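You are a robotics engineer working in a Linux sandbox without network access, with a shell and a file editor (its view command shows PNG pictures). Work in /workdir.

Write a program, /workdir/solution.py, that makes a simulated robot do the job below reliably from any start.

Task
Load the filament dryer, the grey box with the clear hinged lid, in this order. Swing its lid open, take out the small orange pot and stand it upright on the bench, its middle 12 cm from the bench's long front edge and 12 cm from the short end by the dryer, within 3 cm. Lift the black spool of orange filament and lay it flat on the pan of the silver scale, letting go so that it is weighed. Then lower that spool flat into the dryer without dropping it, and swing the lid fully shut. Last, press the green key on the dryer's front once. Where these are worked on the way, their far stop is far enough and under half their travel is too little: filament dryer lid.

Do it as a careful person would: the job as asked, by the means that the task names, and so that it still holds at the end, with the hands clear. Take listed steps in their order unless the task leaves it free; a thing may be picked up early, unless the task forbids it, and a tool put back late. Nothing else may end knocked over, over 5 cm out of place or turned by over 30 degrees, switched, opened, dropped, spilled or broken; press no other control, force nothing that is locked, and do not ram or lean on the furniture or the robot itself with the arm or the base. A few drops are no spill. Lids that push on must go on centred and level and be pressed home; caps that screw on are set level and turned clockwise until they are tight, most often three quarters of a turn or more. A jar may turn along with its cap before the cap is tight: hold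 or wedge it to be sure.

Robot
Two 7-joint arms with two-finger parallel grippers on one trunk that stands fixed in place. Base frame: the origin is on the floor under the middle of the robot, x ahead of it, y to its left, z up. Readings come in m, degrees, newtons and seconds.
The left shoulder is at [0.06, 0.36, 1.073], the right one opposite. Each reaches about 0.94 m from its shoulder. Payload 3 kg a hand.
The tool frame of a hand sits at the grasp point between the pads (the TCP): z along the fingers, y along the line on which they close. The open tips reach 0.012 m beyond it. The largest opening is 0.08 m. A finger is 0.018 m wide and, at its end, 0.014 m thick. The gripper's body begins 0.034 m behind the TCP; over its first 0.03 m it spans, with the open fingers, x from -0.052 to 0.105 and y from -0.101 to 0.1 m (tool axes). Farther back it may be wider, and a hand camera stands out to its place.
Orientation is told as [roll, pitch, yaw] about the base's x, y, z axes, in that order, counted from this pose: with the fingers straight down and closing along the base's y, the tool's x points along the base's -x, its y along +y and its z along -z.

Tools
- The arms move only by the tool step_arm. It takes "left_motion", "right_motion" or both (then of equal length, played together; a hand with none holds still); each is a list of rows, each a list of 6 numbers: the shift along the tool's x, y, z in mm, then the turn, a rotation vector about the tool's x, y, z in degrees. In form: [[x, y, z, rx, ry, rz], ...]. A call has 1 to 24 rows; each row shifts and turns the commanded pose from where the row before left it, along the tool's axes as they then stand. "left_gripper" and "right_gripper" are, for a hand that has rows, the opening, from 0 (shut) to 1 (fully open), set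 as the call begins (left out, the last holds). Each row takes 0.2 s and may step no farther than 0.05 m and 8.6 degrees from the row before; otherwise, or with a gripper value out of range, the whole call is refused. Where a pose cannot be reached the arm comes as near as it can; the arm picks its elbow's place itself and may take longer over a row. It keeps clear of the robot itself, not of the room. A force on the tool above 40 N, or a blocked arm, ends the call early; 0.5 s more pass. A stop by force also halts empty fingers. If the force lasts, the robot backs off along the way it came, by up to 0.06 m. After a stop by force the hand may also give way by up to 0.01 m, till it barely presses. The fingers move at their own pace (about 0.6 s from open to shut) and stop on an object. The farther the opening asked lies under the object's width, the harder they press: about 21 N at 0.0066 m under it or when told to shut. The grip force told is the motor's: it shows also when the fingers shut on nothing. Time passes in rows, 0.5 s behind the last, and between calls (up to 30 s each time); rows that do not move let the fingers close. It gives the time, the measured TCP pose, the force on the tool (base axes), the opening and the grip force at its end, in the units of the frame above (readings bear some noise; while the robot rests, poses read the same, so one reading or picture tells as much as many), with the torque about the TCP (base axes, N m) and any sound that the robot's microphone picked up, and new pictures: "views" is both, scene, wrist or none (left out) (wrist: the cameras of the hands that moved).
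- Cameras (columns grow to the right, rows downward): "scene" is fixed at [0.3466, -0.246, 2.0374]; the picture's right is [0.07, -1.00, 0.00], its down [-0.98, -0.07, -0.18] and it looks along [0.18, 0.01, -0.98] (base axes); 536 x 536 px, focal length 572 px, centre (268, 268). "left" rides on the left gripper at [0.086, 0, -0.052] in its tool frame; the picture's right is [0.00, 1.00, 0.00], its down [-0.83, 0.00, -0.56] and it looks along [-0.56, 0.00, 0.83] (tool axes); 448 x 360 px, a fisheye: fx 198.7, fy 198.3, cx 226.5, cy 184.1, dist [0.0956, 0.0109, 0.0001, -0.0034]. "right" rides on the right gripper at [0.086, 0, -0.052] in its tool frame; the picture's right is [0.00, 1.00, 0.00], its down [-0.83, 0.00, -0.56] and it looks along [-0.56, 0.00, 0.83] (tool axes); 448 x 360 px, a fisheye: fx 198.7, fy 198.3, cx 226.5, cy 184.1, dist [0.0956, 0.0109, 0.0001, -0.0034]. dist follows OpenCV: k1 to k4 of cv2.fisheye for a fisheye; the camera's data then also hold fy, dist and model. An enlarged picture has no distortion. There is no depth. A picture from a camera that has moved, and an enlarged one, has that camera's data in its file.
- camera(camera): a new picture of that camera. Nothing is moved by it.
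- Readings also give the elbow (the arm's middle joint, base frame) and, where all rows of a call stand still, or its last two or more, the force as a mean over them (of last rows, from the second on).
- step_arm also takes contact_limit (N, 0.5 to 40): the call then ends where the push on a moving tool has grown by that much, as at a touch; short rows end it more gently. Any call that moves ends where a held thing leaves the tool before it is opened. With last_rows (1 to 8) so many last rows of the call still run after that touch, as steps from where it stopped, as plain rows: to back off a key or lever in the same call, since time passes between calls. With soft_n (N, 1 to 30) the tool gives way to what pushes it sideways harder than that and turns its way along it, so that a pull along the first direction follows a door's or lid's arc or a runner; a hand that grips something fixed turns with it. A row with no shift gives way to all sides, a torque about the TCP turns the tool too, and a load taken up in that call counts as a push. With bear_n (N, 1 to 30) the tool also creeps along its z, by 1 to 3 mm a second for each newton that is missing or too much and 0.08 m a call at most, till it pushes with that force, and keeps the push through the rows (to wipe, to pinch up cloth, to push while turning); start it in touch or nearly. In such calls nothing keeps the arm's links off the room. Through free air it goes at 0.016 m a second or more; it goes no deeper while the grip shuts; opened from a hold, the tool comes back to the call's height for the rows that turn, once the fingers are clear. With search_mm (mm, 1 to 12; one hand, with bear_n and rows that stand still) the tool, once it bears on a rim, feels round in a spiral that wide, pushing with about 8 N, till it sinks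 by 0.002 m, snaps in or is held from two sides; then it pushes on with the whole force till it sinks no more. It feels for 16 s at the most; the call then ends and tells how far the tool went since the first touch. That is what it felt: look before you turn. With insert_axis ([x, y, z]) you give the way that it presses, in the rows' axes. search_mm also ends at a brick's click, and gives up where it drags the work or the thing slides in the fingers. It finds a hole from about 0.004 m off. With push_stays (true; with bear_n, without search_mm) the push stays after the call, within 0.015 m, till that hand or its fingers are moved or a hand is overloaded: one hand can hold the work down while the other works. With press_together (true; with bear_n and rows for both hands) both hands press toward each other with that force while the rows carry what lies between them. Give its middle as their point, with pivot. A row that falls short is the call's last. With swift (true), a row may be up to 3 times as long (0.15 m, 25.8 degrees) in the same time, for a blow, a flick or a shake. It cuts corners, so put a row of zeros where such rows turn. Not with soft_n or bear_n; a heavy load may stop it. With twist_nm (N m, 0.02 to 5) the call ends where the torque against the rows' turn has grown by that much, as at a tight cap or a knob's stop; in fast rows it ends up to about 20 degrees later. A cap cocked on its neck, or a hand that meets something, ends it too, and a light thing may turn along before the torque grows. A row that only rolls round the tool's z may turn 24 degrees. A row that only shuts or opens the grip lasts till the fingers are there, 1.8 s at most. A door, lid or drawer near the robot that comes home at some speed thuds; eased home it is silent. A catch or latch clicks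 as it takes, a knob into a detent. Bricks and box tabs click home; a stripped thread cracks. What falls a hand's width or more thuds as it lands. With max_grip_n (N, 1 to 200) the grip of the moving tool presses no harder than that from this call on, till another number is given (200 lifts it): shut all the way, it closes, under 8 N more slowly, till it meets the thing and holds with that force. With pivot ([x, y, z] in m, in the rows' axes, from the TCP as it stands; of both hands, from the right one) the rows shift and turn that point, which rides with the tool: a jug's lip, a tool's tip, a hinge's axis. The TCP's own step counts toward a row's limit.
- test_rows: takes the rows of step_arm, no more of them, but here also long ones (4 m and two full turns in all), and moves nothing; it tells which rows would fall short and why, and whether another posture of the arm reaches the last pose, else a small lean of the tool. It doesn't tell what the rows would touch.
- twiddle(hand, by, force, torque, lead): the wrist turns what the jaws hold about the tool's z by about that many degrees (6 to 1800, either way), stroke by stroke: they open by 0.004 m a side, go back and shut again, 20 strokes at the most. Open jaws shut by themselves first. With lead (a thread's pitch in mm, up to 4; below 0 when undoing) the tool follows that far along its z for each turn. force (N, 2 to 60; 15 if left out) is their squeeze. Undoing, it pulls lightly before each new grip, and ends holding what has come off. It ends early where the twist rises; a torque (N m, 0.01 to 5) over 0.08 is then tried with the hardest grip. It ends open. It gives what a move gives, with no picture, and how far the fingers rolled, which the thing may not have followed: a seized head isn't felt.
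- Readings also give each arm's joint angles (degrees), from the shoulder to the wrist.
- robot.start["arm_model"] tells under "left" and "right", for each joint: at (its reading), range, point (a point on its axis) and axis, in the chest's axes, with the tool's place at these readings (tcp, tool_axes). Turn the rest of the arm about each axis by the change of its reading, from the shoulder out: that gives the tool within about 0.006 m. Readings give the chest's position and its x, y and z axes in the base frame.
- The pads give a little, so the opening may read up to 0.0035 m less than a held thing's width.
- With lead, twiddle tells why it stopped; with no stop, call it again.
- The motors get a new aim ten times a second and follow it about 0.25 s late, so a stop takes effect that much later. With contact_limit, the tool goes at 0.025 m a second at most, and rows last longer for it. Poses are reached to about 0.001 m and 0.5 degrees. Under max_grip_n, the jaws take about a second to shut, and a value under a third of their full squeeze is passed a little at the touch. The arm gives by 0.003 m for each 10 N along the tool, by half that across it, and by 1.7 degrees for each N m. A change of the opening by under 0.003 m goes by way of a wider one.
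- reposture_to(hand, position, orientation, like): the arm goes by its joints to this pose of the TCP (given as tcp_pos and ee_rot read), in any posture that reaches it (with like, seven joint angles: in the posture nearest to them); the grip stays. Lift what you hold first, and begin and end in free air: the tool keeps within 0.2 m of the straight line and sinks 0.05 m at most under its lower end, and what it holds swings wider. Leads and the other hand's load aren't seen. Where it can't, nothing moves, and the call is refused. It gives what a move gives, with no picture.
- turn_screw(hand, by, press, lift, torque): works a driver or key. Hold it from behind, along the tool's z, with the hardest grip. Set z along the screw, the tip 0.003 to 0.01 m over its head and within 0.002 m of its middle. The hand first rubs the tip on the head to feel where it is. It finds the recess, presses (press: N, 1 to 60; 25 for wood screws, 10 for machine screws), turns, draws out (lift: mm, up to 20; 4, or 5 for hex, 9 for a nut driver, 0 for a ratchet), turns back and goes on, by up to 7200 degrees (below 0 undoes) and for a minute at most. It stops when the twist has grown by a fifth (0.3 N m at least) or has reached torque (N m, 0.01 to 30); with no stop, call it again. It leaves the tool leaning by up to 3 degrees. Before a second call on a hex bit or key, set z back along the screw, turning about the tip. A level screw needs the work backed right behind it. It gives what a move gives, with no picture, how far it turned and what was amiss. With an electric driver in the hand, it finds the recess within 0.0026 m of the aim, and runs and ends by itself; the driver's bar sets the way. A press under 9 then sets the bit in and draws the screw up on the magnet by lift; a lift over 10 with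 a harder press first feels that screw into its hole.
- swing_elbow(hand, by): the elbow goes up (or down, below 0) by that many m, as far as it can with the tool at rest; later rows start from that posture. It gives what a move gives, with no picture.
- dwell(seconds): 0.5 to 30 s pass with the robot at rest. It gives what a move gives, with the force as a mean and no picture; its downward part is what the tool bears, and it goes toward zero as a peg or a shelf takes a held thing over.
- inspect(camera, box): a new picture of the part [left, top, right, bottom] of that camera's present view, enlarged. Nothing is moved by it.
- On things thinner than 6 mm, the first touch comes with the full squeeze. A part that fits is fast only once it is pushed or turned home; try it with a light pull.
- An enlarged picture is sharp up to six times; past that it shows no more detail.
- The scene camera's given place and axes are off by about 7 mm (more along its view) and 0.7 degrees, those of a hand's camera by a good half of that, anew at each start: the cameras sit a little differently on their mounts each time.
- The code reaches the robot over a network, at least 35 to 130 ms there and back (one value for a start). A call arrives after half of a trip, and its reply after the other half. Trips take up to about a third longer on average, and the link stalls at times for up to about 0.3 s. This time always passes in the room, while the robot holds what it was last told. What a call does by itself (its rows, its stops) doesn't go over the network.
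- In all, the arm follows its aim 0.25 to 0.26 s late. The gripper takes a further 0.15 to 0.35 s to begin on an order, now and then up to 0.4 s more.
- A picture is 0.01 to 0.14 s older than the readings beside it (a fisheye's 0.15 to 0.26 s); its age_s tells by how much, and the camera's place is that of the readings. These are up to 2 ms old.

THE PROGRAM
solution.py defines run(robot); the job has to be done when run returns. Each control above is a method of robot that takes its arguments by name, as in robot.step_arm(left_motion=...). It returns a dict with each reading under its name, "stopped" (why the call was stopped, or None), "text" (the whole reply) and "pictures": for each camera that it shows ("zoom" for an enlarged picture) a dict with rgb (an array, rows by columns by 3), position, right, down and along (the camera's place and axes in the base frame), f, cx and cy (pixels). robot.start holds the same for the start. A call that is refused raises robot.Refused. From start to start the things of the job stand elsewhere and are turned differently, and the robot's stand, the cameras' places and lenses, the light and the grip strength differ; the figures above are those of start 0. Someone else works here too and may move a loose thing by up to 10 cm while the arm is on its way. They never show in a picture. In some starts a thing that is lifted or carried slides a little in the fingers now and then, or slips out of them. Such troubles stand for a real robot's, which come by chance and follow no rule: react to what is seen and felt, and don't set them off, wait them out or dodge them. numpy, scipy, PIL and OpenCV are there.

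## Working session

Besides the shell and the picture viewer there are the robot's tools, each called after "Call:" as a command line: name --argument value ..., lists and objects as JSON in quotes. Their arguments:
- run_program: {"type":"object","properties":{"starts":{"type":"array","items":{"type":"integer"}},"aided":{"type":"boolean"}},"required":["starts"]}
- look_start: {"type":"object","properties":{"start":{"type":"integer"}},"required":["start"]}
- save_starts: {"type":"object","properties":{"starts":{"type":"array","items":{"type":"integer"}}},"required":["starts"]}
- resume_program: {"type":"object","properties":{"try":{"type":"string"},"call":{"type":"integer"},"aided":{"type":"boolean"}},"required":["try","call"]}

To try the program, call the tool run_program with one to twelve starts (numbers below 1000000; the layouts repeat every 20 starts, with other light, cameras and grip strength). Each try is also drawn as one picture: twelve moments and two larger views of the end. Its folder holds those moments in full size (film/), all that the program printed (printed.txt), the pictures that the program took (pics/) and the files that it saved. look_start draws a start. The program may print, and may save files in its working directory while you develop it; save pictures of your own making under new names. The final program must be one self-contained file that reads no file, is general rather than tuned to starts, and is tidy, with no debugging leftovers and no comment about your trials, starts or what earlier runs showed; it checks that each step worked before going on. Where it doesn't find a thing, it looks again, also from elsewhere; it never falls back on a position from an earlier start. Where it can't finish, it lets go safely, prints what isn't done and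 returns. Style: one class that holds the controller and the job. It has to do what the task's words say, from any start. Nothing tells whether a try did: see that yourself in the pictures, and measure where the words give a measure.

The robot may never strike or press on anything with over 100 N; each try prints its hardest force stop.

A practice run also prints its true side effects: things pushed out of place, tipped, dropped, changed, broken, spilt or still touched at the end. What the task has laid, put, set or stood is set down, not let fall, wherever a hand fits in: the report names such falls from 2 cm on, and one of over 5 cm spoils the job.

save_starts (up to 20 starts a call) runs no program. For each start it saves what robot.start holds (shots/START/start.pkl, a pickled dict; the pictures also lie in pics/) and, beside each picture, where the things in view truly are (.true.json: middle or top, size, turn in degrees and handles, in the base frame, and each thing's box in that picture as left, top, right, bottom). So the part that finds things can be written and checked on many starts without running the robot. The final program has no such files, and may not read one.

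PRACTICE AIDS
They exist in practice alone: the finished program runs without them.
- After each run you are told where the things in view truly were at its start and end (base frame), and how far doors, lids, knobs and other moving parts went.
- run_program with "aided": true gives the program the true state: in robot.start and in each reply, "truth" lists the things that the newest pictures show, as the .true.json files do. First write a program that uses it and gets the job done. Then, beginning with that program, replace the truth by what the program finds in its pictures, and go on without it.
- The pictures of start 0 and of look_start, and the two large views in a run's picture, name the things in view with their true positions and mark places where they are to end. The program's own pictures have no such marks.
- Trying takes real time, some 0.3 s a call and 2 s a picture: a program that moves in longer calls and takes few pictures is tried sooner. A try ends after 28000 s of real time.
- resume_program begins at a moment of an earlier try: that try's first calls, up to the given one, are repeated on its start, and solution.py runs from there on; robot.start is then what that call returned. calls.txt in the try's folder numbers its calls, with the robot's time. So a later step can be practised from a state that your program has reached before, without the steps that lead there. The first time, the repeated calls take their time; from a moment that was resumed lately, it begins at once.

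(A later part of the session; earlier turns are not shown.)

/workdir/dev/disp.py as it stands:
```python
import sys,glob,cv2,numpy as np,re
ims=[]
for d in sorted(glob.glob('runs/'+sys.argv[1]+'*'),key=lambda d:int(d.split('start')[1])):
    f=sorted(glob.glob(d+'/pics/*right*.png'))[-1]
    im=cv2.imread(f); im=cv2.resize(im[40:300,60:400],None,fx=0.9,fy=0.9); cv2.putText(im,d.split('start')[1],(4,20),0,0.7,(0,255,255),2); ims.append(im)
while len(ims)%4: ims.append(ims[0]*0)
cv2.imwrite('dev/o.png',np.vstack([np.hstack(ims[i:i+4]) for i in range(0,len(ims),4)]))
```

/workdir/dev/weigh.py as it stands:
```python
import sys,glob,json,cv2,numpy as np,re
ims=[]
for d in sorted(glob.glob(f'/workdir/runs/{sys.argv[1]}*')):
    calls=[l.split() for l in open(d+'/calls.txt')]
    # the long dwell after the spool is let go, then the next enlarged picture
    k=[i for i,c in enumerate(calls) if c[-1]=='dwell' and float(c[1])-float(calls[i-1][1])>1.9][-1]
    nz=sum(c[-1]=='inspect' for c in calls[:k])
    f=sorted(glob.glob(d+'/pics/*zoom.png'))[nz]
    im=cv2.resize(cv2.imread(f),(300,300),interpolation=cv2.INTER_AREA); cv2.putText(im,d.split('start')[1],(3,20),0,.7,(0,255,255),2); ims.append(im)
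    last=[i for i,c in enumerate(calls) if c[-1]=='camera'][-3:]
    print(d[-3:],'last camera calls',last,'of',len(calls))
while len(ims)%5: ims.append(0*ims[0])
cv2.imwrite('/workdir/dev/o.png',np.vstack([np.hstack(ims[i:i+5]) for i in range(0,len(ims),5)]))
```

View /workdir/dev/s.png

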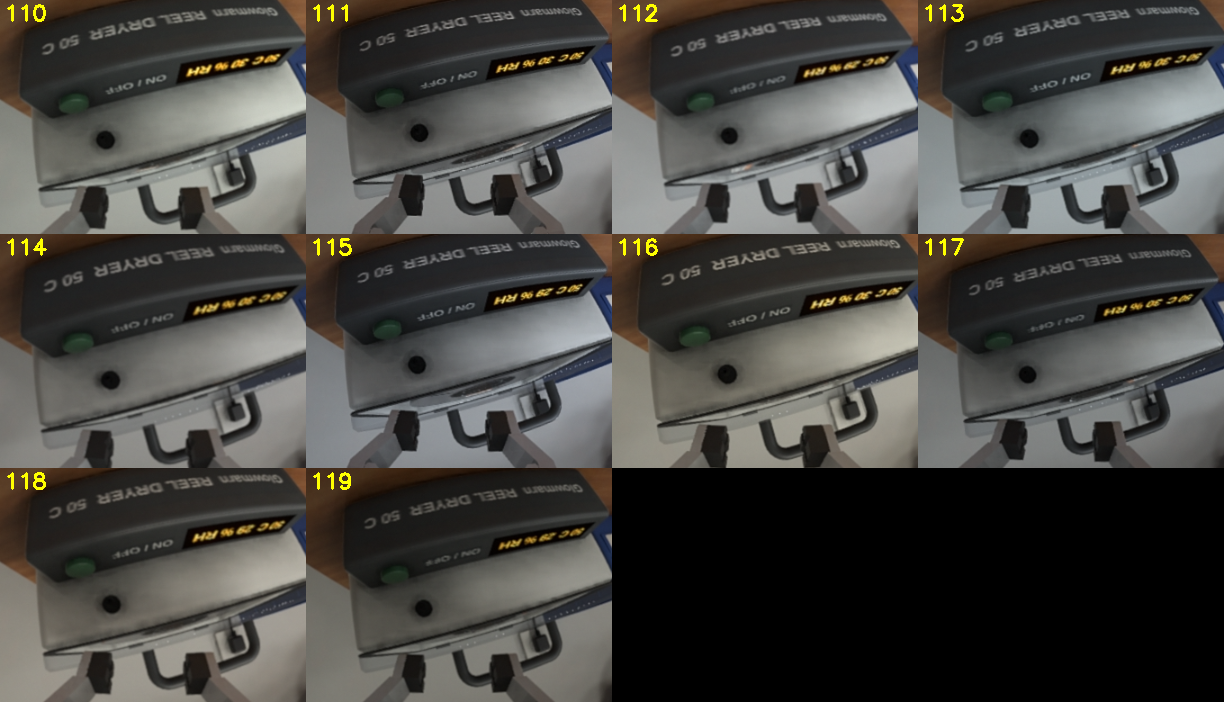

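View /workdir/dev/o.png

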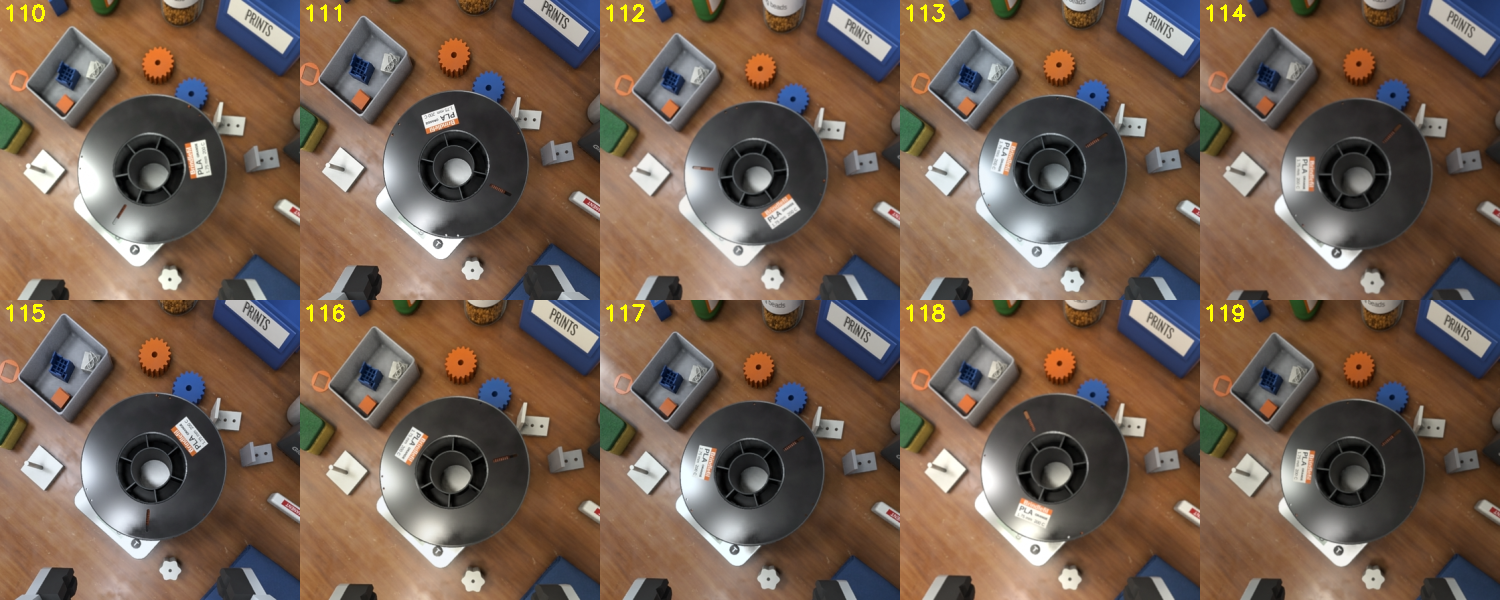

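Call:
run_program --starts '[120,121,122,123,124,125,126,127,128,129]'

```text
start 120: the program ran to its end; ended at 396 s after 175 calls; force stops 0; side effects: none; picture: runs/058_start120/film.png
truly, at the start (base frame, m): filament dryer lid middle [0.866, -0.47, 0.879], turned to -0.0 degrees (shut 0.0, open 100.0); printed desiccant pot middle [0.842, -0.445, 0.824], turned -135.0 degrees; bench front strip top [0.969, 0.516, 0.76], turned -135.0 degrees; part-used orange filament spool middle [0.543, 0.109, 0.792], turned 171.0 degrees; kitchen scale pan top [0.783, -0.076, 0.778], turned -135.0 degrees; filament dryer well top [0.87, -0.474, 0.794], turned -135.0 degrees; filament dryer key middle [0.716, -0.422, 0.823], slid to -0.0 (shut 0.0, open 0.003)
truly, at the end (base frame, m): filament dryer lid middle [0.866, -0.47, 0.879], turned to -0.0 degrees (shut 0.0, open 100.0); printed desiccant pot middle [0.375, -0.064, 0.79], turned 35.0 degrees; bench front strip top [0.969, 0.516, 0.76], turned -135.0 degrees; part-used orange filament spool middle [0.871, -0.474, 0.826], turned 159.0 degrees; kitchen scale pan top [0.784, -0.076, 0.778], turned -135.0 degrees; filament dryer well top [0.87, -0.474, 0.794], turned -135.0 degrees; filament dryer key middle [0.716, -0.422, 0.823], slid to -0.0 (shut 0.0, open 0.003); cleaning cloth middle [0.552, -0.247, 0.763], its own corners [[0.545, -0.14, 0.761], [0.54, -0.144, 0.763], [0.543, -0.146, 0.764], [0.548, -0.147, 0.766]], 27% lying open; marker pen cap middle [0.667, -0.365, 0.769], turned 51.0 degrees
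truly, parts that move: filament dryer lid turns from 0 (shut) to 100 (open) degrees: -0 at the start, -0 to 84.2 on the way, -0 at the end; filament dryer key slides from 0 (shut) to 3 (open) mm: -0 at the start, -0 to 3 on the way, -0 at the end; kitchen scale tare button slides from 0 (shut) to 2 (open) mm: -0 at the start, -0 to -0 on the way, -0 at the end
The dryer is loaded and switched on.

start 121: the program ran to its end; ended at 387 s after 167 calls; force stops 0; side effects: none; picture: runs/058_start121/film.png
truly, at the start (base frame, m): filament dryer lid middle [0.901, -0.434, 0.879], turned to -0.0 degrees (shut 0.0, open 100.0); printed desiccant pot middle [0.877, -0.41, 0.824], turned -135.0 degrees; bench front strip top [1.004, 0.552, 0.76], turned -135.0 degrees; part-used orange filament spool middle [0.62, 0.18, 0.792], turned -155.0 degrees; kitchen scale pan top [0.819, -0.041, 0.778], turned -135.0 degrees; filament dryer well top [0.905, -0.438, 0.794], turned -135.0 degrees; filament dryer key middle [0.752, -0.387, 0.823], slid to -0.0 (shut 0.0, open 0.003)
truly, at the end (base frame, m): filament dryer lid middle [0.901, -0.434, 0.879], turned to -0.0 degrees (shut 0.0, open 100.0); printed desiccant pot middle [0.415, -0.028, 0.79], turned -147.0 degrees; bench front strip top [1.004, 0.552, 0.76], turned -135.0 degrees; part-used orange filament spool middle [0.904, -0.438, 0.826], turned -132.0 degrees; kitchen scale pan top [0.819, -0.041, 0.778], turned -135.0 degrees; filament dryer well top [0.905, -0.438, 0.794], turned -135.0 degrees; filament dryer key middle [0.752, -0.387, 0.823], slid to -0.0 (shut 0.0, open 0.003); cleaning cloth middle [0.587, -0.212, 0.763], its own corners [[0.58, -0.104, 0.761],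 [0.575, -0.109, 0.763], [0.579, -0.111, 0.764], [0.583, -0.111, 0.766]], 27% lying open; marker pen cap middle [0.703, -0.33, 0.769], turned 51.0 degrees
truly, parts that move: filament dryer lid turns from 0 (shut) to 100 (open) degrees: -0 at the start, -0 to 83.5 on the way, -0 at the end; filament dryer key slides from 0 (shut) to 3 (open) mm: -0 at the start, -0 to 3 on the way, -0 at the end; kitchen scale tare button slides from 0 (shut) to 2 (open) mm: -0 at the start, -0 to -0 on the way, -0 at the end
The dryer is loaded and switched on.

start 122: the program ran to its end; ended at 379 s after 166 calls; force stops 0; side effects: none; picture: runs/058_start122/film.png
truly, at the start (base frame, m): filament dryer lid middle [0.901, -0.434, 0.879], turned to -0.0 degrees (shut 0.0, open 100.0); printed desiccant pot middle [0.877, -0.41, 0.824], turned -135.0 degrees; bench front strip top [1.004, 0.552, 0.76], turned -135.0 degrees; part-used orange filament spool middle [0.633, 0.22, 0.792], turned 20.0 degrees; kitchen scale pan top [0.819, -0.041, 0.778], turned -135.0 degrees; filament dryer well top [0.905, -0.438, 0.794], turned -135.0 degrees; filament dryer key middle [0.752, -0.387, 0.823], slid to -0.0 (shut 0.0, open 0.003)
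truly, at the end (base frame, m): filament dryer lid middle [0.901, -0.434, 0.879], turned to -0.0 degrees (shut 0.0, open 100.0); printed desiccant pot middle [0.412, -0.028, 0.79], turned -119.0 degrees; bench front strip top [1.004, 0.552, 0.76], turned -135.0 degrees; part-used orange filament spool middle [0.903, -0.442, 0.826], turned 39.0 degrees; kitchen scale pan top [0.819, -0.041, 0.778], turned -135.0 degrees; filament dryer well top [0.905, -0.438, 0.794], turned -135.0 degrees; filament dryer key middle [0.752, -0.387, 0.823], slid to -0.0 (shut 0.0, open 0.003); cleaning cloth middle [0.587, -0.212, 0.763], its own corners [[0.58, -0.104, 0.761], [0.575, -0.109, 0.763], [0.579, -0.111, 0.764], [0.583, -0.111, 0.766]], 27% lying open; marker pen cap middle [0.703, -0.33, 0.769], turned 51.0 degrees
truly, parts that move: filament dryer lid turns from 0 (shut) to 100 (open) degrees: -0 at the start, -0 to 84.3 on the way, -0 at the end; filament dryer key slides from 0 (shut) to 3 (open) mm: -0 at the start, -0 to 3 on the way, -0 at the end; kitchen scale tare button slides from 0 (shut) to 2 (open) mm: -0 at the start, -0 to -0 on the way, -0 at the end
The dryer is loaded and switched on.

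start 123: the program ran to its end; ended at 399 s after 166 calls; force stops 0; side effects: none; picture: runs/058_start123/film.png
truly, at the start (base frame, m): filament dryer lid middle [0.901, -0.434, 0.879], turned to -0.0 degrees (shut 0.0, open 100.0); printed desiccant pot middle [0.877, -0.41, 0.824], turned -135.0 degrees; bench front strip top [1.004, 0.552, 0.76], turned -135.0 degrees; part-used orange filament spool middle [0.667, 0.3, 0.792], turned -45.0 degrees; kitchen scale pan top [0.819, -0.041, 0.778], turned -135.0 degrees; filament dryer key middle [0.752, -0.387, 0.823], slid to -0.0 (shut 0.0, open 0.003)
truly, at the end (base frame, m): filament dryer lid middle [0.901, -0.434, 0.879], turned to -0.0 degrees (shut 0.0, open 100.0); printed desiccant pot middle [0.413, -0.027, 0.79], turned -118.0 degrees; bench front strip top [1.004, 0.552, 0.76], turned -135.0 degrees; part-used orange filament spool middle [0.903, -0.439, 0.826], turned -114.0 degrees; kitchen scale pan top [0.819, -0.041, 0.778], turned -135.0 degrees; filament dryer well top [0.905, -0.438, 0.794], turned -135.0 degrees; filament dryer key middle [0.752, -0.387, 0.823], slid to -0.0 (shut 0.0, open 0.003); cleaning cloth middle [0.587, -0.212, 0.763], its own corners [[0.58, -0.104, 0.761], [0.575, -0.109, 0.763], [0.579, -0.111, 0.764], [0.583, -0.111, 0.766]], 27% lying open; marker pen cap middle [0.703, -0.329, 0.769], turned 51.0 degrees
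truly, parts that move: filament dryer lid turns from 0 (shut) to 100 (open) degrees: -0 at the start, -0 to 84.4 on the way, -0 at the end; filament dryer key slides from 0 (shut) to 3 (open) mm: -0 at the start, -0 to 3 on the way, -0 at the end; kitchen scale tare button slides from 0 (shut) to 2 (open) mm: -0 at the start, -0 to -0 on the way, -0 at the end
The dryer is loaded and switched on.

start 124: the program ran to its end; ended at 391 s after 162 calls; force stops 0; side effects: none; picture: runs/058_start124/film.png
truly, at the start (base frame, m): filament dryer lid middle [0.866, -0.47, 0.879], turned to -0.0 degrees (shut 0.0, open 100.0); printed desiccant pot middle [0.841, -0.445, 0.824], turned -135.0 degrees; bench front strip top [0.969, 0.516, 0.76], turned -135.0 degrees; part-used orange filament spool middle [0.601, 0.157, 0.792], turned 134.0 degrees; kitchen scale pan top [0.783, -0.076, 0.778], turned -135.0 degrees; filament dryer well top [0.87, -0.474, 0.794], turned -135.0 degrees; filament dryer key middle [0.716, -0.422, 0.823], slid to -0.0 (shut 0.0, open 0.003)
truly, at the end (base frame, m): filament dryer lid middle [0.866, -0.47, 0.879], turned to -0.0 degrees (shut 0.0, open 100.0); printed desiccant pot middle [0.377, -0.065, 0.79], turned -46.0 degrees; bench front strip top [0.969, 0.516, 0.76], turned -135.0 degrees; part-used orange filament spool middle [0.869, -0.474, 0.826], turned 122.0 degrees; kitchen scale pan top [0.783, -0.076, 0.778], turned -135.0 degrees; filament dryer well top [0.87, -0.474, 0.794], turned -135.0 degrees; filament dryer key middle [0.716, -0.422, 0.823], slid to -0.0 (shut 0.0, open 0.003); cleaning cloth middle [0.552, -0.247, 0.763], its own corners [[0.545, -0.14, 0.761], [0.54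, -0.144, 0.763], [0.543, -0.146, 0.764], [0.548, -0.147, 0.766]], 27% lying open; marker pen cap middle [0.667, -0.365, 0.769], turned 51.0 degrees
truly, parts that move: filament dryer lid turns from 0 (shut) to 100 (open) degrees: -0 at the start, -0 to 83.9 on the way, -0 at the end; filament dryer key slides from 0 (shut) to 3 (open) mm: -0 at the start, -0 to 3 on the way, -0 at the end; kitchen scale tare button slides from 0 (shut) to 2 (open) mm: -0 at the start, -0 to -0 on the way, -0 at the end
The dryer is loaded and switched on.

start 125: the program ran to its end; ended at 393 s after 168 calls; force stops 0; side effects: none; picture: runs/058_start125/film.png
truly, at the start (base frame, m): filament dryer lid middle [0.901, -0.434, 0.879], turned to -0.0 degrees (shut 0.0, open 100.0); printed desiccant pot middle [0.877, -0.41, 0.824], turned -135.0 degrees; bench front strip top [1.004, 0.552, 0.76], turned -135.0 degrees; part-used orange filament spool middle [0.708, 0.274, 0.792], turned -173.0 degrees; kitchen scale pan top [0.819, -0.041, 0.778], turned -135.0 degrees; filament dryer well top [0.905, -0.438, 0.794], turned -135.0 degrees
truly, at the end (base frame, m): filament dryer lid middle [0.901, -0.434, 0.879], turned to -0.0 degrees (shut 0.0, open 100.0); printed desiccant pot middle [0.411, -0.027, 0.79], turned -118.0 degrees; bench front strip top [1.004, 0.552, 0.76], turned -135.0 degrees; part-used orange filament spool middle [0.907, -0.437, 0.826], turned 140.0 degrees; kitchen scale pan top [0.819, -0.041, 0.778], turned -135.0 degrees; filament dryer well top [0.905, -0.438, 0.794], turned -135.0 degrees; filament dryer key middle [0.752, -0.387, 0.823], slid to -0.0 (shut 0.0, open 0.003); cleaning cloth middle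 [0.587, -0.212, 0.763], its own corners [[0.58, -0.104, 0.761], [0.575, -0.109, 0.763], [0.579, -0.111, 0.764], [0.583, -0.111, 0.766]], 27% lying open; marker pen cap middle [0.703, -0.329, 0.769], turned 51.0 degrees
truly, parts that move: filament dryer lid turns from 0 (shut) to 100 (open) degrees: -0 at the start, -0 to 84.3 on the way, -0 at the end; filament dryer key slides from 0 (shut) to 3 (open) mm: -0 at the start, -0 to 3 on the way, -0 at the end; kitchen scale tare button slides from 0 (shut) to 2 (open) mm: -0 at the start, -0 to -0 on the way, -0 at the end
The dryer is loaded and switched on.

start 126: the program ran to its end; ended at 385 s after 164 calls; force stops 0; side effects: none; picture: runs/058_start126/film.png
truly, at the start (base frame, m): filament dryer lid middle [0.901, -0.434, 0.879], turned to -0.0 degrees (shut 0.0, open 100.0); printed desiccant pot middle [0.877, -0.41, 0.824], turned -135.0 degrees; bench front strip top [1.004, 0.552, 0.76], turned -135.0 degrees; part-used orange filament spool middle [0.584, 0.157, 0.792], turned -141.0 degrees; kitchen scale pan top [0.819, -0.041, 0.778], turned -135.0 degrees; filament dryer well top [0.905, -0.438, 0.794], turned -135.0 degrees; filament dryer key middle [0.752, -0.387, 0.823], slid to -0.0 (shut 0.0, open 0.003)
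truly, at the end (base frame, m): filament dryer lid middle [0.901, -0.434, 0.879], turned to -0.0 degrees (shut 0.0, open 100.0); printed desiccant pot middle [0.412, -0.028, 0.79], turned -118.0 degrees; bench front strip top [1.004, 0.552, 0.76], turned -135.0 degrees; part-used orange filament spool middle [0.904, -0.437, 0.826], turned -146.0 degrees; kitchen scale pan top [0.819, -0.041, 0.778], turned -135.0 degrees; filament dryer well top [0.905, -0.438, 0.794], turned -135.0 degrees; filament dryer key middle [0.752, -0.387, 0.823], slid to -0.0 (shut 0.0, open 0.003); cleaning cloth middle [0.587, -0.212, 0.763], its own corners [[0.58, -0.104, 0.761], [0.575, -0.109, 0.763], [0.579, -0.111, 0.764], [0.583, -0.111, 0.766]], 27% lying open; marker pen cap middle [0.703, -0.329, 0.769], turned 51.0 degrees
truly, parts that move: filament dryer lid turns from 0 (shut) to 100 (open) degrees: -0 at the start, -0 to 84.5 on the way, -0 at the end; filament dryer key slides from 0 (shut) to 3 (open) mm: -0 at the start, -0 to 3 on the way, -0 at the end; kitchen scale tare button slides from 0 (shut) to 2 (open) mm: -0 at the start, -0 to -0 on the way, -0 at the end
The dryer is loaded and switched on.

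start 127: the program ran to its end; ended at 383 s after 165 calls; force stops 0; side effects: none; picture: runs/058_start127/film.png
truly, at the start (base frame, m): filament dryer lid middle [0.901, -0.434, 0.879], turned to -0.0 degrees (shut 0.0, open 100.0); printed desiccant pot middle [0.877, -0.41, 0.824], turned -135.0 degrees; bench front strip top [1.004, 0.552, 0.76], turned -135.0 degrees; part-used orange filament spool middle [0.529, 0.109, 0.792], turned -52.0 degrees; kitchen scale pan top [0.819, -0.041, 0.778], turned -135.0 degrees; filament dryer well top [0.905, -0.438, 0.794], turned -135.0 degrees; filament dryer key middle [0.752, -0.387, 0.823], slid to -0.0 (shut 0.0, open 0.003)
truly, at the end (base frame, m): filament dryer lid middle [0.901, -0.434, 0.879], turned to -0.0 degrees (shut 0.0, open 100.0); printed desiccant pot middle [0.41, -0.028, 0.79], turned -113.0 degrees; bench front strip top [1.004, 0.552, 0.76], turned -135.0 degrees; part-used orange filament spool middle [0.905, -0.439, 0.826], turned -38.0 degrees; kitchen scale pan top [0.819, -0.041, 0.778], turned -135.0 degrees; filament dryer well top [0.905, -0.438, 0.794], turned -135.0 degrees; filament dryer key middle [0.752, -0.387, 0.823], slid to -0.0 (shut 0.0, open 0.003); cleaning cloth middle [0.587, -0.212, 0.763], its own corners [[0.58, -0.104, 0.761], [0.575, -0.109, 0.763], [0.579, -0.111, 0.764], [0.583, -0.111, 0.766]], 27% lying open; marker pen cap middle [0.703, -0.329, 0.769], turned 51.0 degrees
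truly, parts that move: filament dryer lid turns from 0 (shut) to 100 (open) degrees: -0 at the start, -0 to 84.1 on the way, -0 at the end; filament dryer key slides from 0 (shut) to 3 (open) mm: -0 at the start, -0 to 3 on the way, -0 at the end; kitchen scale tare button slides from 0 (shut) to 2 (open) mm: -0 at the start, -0 to -0 on the way, -0 at the end
The dryer is loaded and switched on.

start 128: the program ran to its end; ended at 399 s after 169 calls; force stops 0; side effects: none; picture: runs/058_start128/film.png
truly, at the start (base frame, m): filament dryer lid middle [0.901, -0.434, 0.879], turned to -0.0 degrees (shut 0.0, open 100.0); printed desiccant pot middle [0.877, -0.41, 0.824], turned -135.0 degrees; bench front strip top [1.004, 0.552, 0.76], turned -135.0 degrees; part-used orange filament spool middle [0.637, 0.216, 0.792], turned -36.0 degrees; kitchen scale pan top [0.819, -0.041, 0.778], turned -135.0 degrees; filament dryer well top [0.905, -0.438, 0.794], turned -135.0 degrees; filament dryer key middle [0.752, -0.387, 0.823], slid to -0.0 (shut 0.0, open 0.003)
truly, at the end (base frame, m): filament dryer lid middle [0.901, -0.434, 0.879], turned to -0.0 degrees (shut 0.0, open 100.0); printed desiccant pot middle [0.413, -0.028, 0.79], turned -123.0 degrees; bench front strip top [1.004, 0.552, 0.76], turned -135.0 degrees; part-used orange filament spool middle [0.904, -0.439, 0.826], turned -13.0 degrees; kitchen scale pan top [0.819, -0.041, 0.778], turned -135.0 degrees; filament dryer well top [0.905, -0.438, 0.794], turned -135.0 degrees; filament dryer key middle [0.752, -0.387, 0.823], slid to -0.0 (shut 0.0, open 0.003); cleaning cloth middle [0.587, -0.212, 0.763], its own corners [[0.58, -0.104, 0.761],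 [0.575, -0.109, 0.763], [0.579, -0.111, 0.764], [0.583, -0.111, 0.766]], 27% lying open; marker pen cap middle [0.703, -0.329, 0.769], turned 51.0 degrees
truly, parts that move: filament dryer lid turns from 0 (shut) to 100 (open) degrees: -0 at the start, -0 to 85.2 on the way, -0 at the end; filament dryer key slides from 0 (shut) to 3 (open) mm: -0 at the start, -0 to 3 on the way, -0 at the end; kitchen scale tare button slides from 0 (shut) to 2 (open) mm: -0 at the start, -0 to -0 on the way, -0 at the end
The dryer is loaded and switched on.

start 129: the program ran to its end; ended at 393 s after 174 calls; force stops 0; side effects: none; picture: runs/058_start129/film.png
truly, at the start (base frame, m): filament dryer lid middle [0.901, -0.505, 0.879], turned to -0.0 degrees (shut 0.0, open 100.0); printed desiccant pot middle [0.877, -0.481, 0.824], turned -135.0 degrees; bench front strip top [1.004, 0.481, 0.76], turned -135.0 degrees; part-used orange filament spool middle [0.705, 0.214, 0.792], turned -162.0 degrees; kitchen scale pan top [0.819, -0.112, 0.778], turned -135.0 degrees; filament dryer well top [0.905, -0.509, 0.794], turned -135.0 degrees
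truly, at the end (base frame, m): filament dryer lid middle [0.901, -0.505, 0.879], turned to -0.0 degrees (shut 0.0, open 100.0); printed desiccant pot middle [0.413, -0.097, 0.79], turned -110.0 degrees; bench front strip top [1.004, 0.481, 0.76], turned -135.0 degrees; part-used orange filament spool middle [0.906, -0.508, 0.826], turned 145.0 degrees; kitchen scale pan top [0.819, -0.112, 0.778], turned -135.0 degrees; filament dryer well top [0.905, -0.509, 0.794], turned -135.0 degrees; filament dryer key middle [0.752, -0.457, 0.823], slid to -0.0 (shut 0.0, open 0.003); cleaning cloth middle [0.587, -0.283, 0.763], its own corners [[0.58, -0.175, 0.761], [0.575, -0.179, 0.763], [0.579, -0.181, 0.764], [0.583, -0.182, 0.766]], 27% lying open; marker pen cap middle [0.703, -0.4, 0.769], turned 51.0 degrees
truly, parts that move: filament dryer lid turns from 0 (shut) to 100 (open) degrees: -0 at the start, -0 to 84.8 on the way, -0 at the end; filament dryer key slides from 0 (shut) to 3 (open) mm: -0 at the start, -0 to 3 on the way, -0 at the end; kitchen scale tare button slides from 0 (shut) to 2 (open) mm: -0 at the start, -0 to -0 on the way, -0 at the end; top pedestal drawer slides from 0 (shut) to 455 (open) mm: 0 at the start, 0 to 0 on the way, 0 at the end
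The dryer is loaded and switched on.
```

```bash
cd /workdir; python3 dev/disp.py 058; cp dev/o.png dev/s.png; python3 dev/weigh.py 058; python3 - <<'E'
import cv2,numpy as np
a=cv2.imread('dev/s.png'); b=cv2.imread('dev/o.png'); b=cv2.resize(b,(a.shape[1],int(b.shape[0]*a.shape[1]/b.shape[1])),interpolation=cv2.INTER_AREA)
cv2.imwrite('dev/o.png',np.vstack([a,b]))
E
cmp solution.py runs/058_start129/solution.py && cmp solution.py runs/057_start110/solution.py && echo same; grep -n '#' solution.py | grep -iv '# ---' | cut -c1-140
```

```text
120 last camera calls [130, 158, 171] of 175
121 last camera calls [126, 152, 163] of 167
122 last camera calls [124, 151, 162] of 166
123 last camera calls [123, 151, 162] of 166
124 last camera calls [122, 147, 158] of 162
125 last camera calls [127, 154, 164] of 168
126 last camera calls [122, 149, 160] of 164
127 last camera calls [122, 149, 161] of 165
128 last camera calls [124, 152, 165] of 169
129 last camera calls [129, 157, 170] of 174
same
15:# The robot.
17:TIP = 0.012                                   # fingertips beyond the TCP
19:ELBOW_UP = [0, -25, 0, 131, 0, 73, -120]      # a relaxed posture
20:CAMERA_AT = np.array([0.086, 0.0, -0.052])    # hand camera in the tool frame
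21:CAMERA_SLANT = 20.0                           # between the fingers and the middle of the zoom box
22:ZOOM_BOX = [106, 16, 346, 256]                # the part of a hand's picture above its fingers
23:GRIPPER_BODY = np.array(                      # points on its knuckles, palm, camera and wrist
29:# The dryer. Its frame lies on the bench under the middle of the well: x along the
30:# hinge to the left, y to the front. The lid's frame lies on the hinge, turning with it.
36:LID_SKIRT = -0.1235                           # x of the lid's right-hand skirt
37:LID_UPRIGHT = 84.0                            # here the hinge's friction holds the lid
38:HOOK_OPENING = 0.06                           # one finger under the handle, one before the box
41:KEY_FINGER = np.array([0.009, -0.0287, TIP])  # the corner of a fingertip at that opening
43:# The other things. Their frames lie under their middles.
45:SPREAD = {"pot": 0.033, "spool": 0.025}       # the opening at which the fingers' backs hold it from inside
46:STRAIN = {"pot": 0.0115, "spool": 0.02}       # how much wider they are told to open
47:HOLD_DEPTH = {"pot": 0.003, "spool": 0.002}   # of the TCP under its top
48:CARRY_HEIGHT = 0.06                           # over the odds and ends on the bench
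56:# A frame or pose is a pair: its origin and a matrix with its axes as columns.
104:# An outline has a row for each point: its place, the outward and the lengthwise
105:# direction of the edge there, and what kind of edge it is.
150:# How a thing is looked for: its outlines, the point of it to look at and from how far, how many of its sides
151:# look like its front from afar (none if it is round), how far its height may be off, and the share of an
152:# outline that must be seen.
745:        if name == "pot":  # leaning fingers stay in its middle, their wider part above its rim
897:        else:  # no one hand reaches both places: bring it nearer along the bench's front edge
```

View /workdir/dev/o.png

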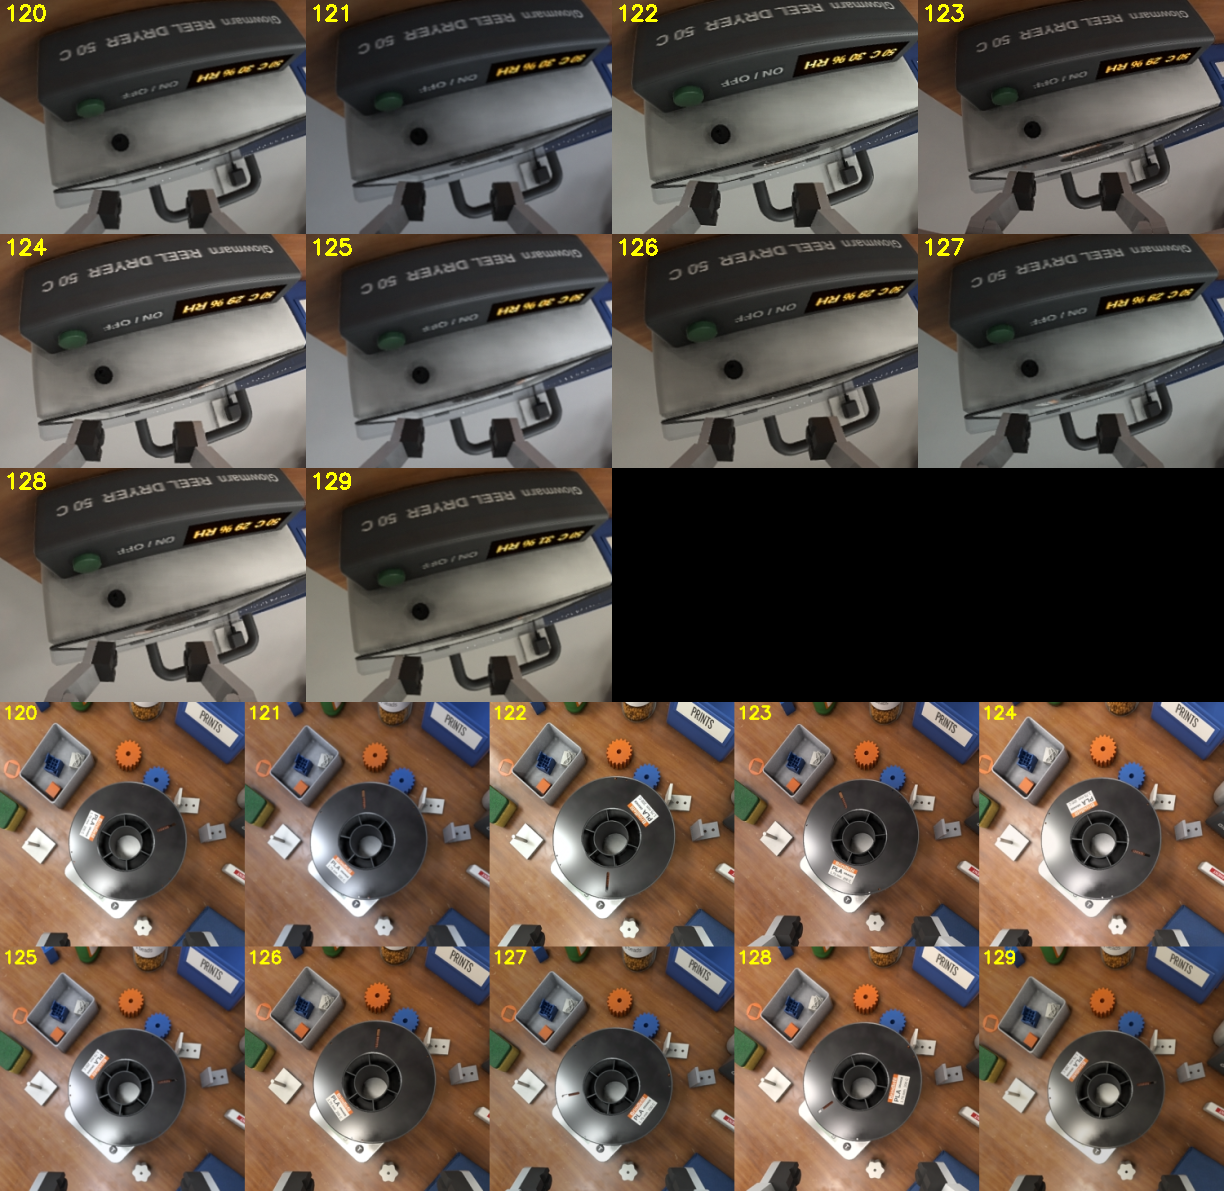

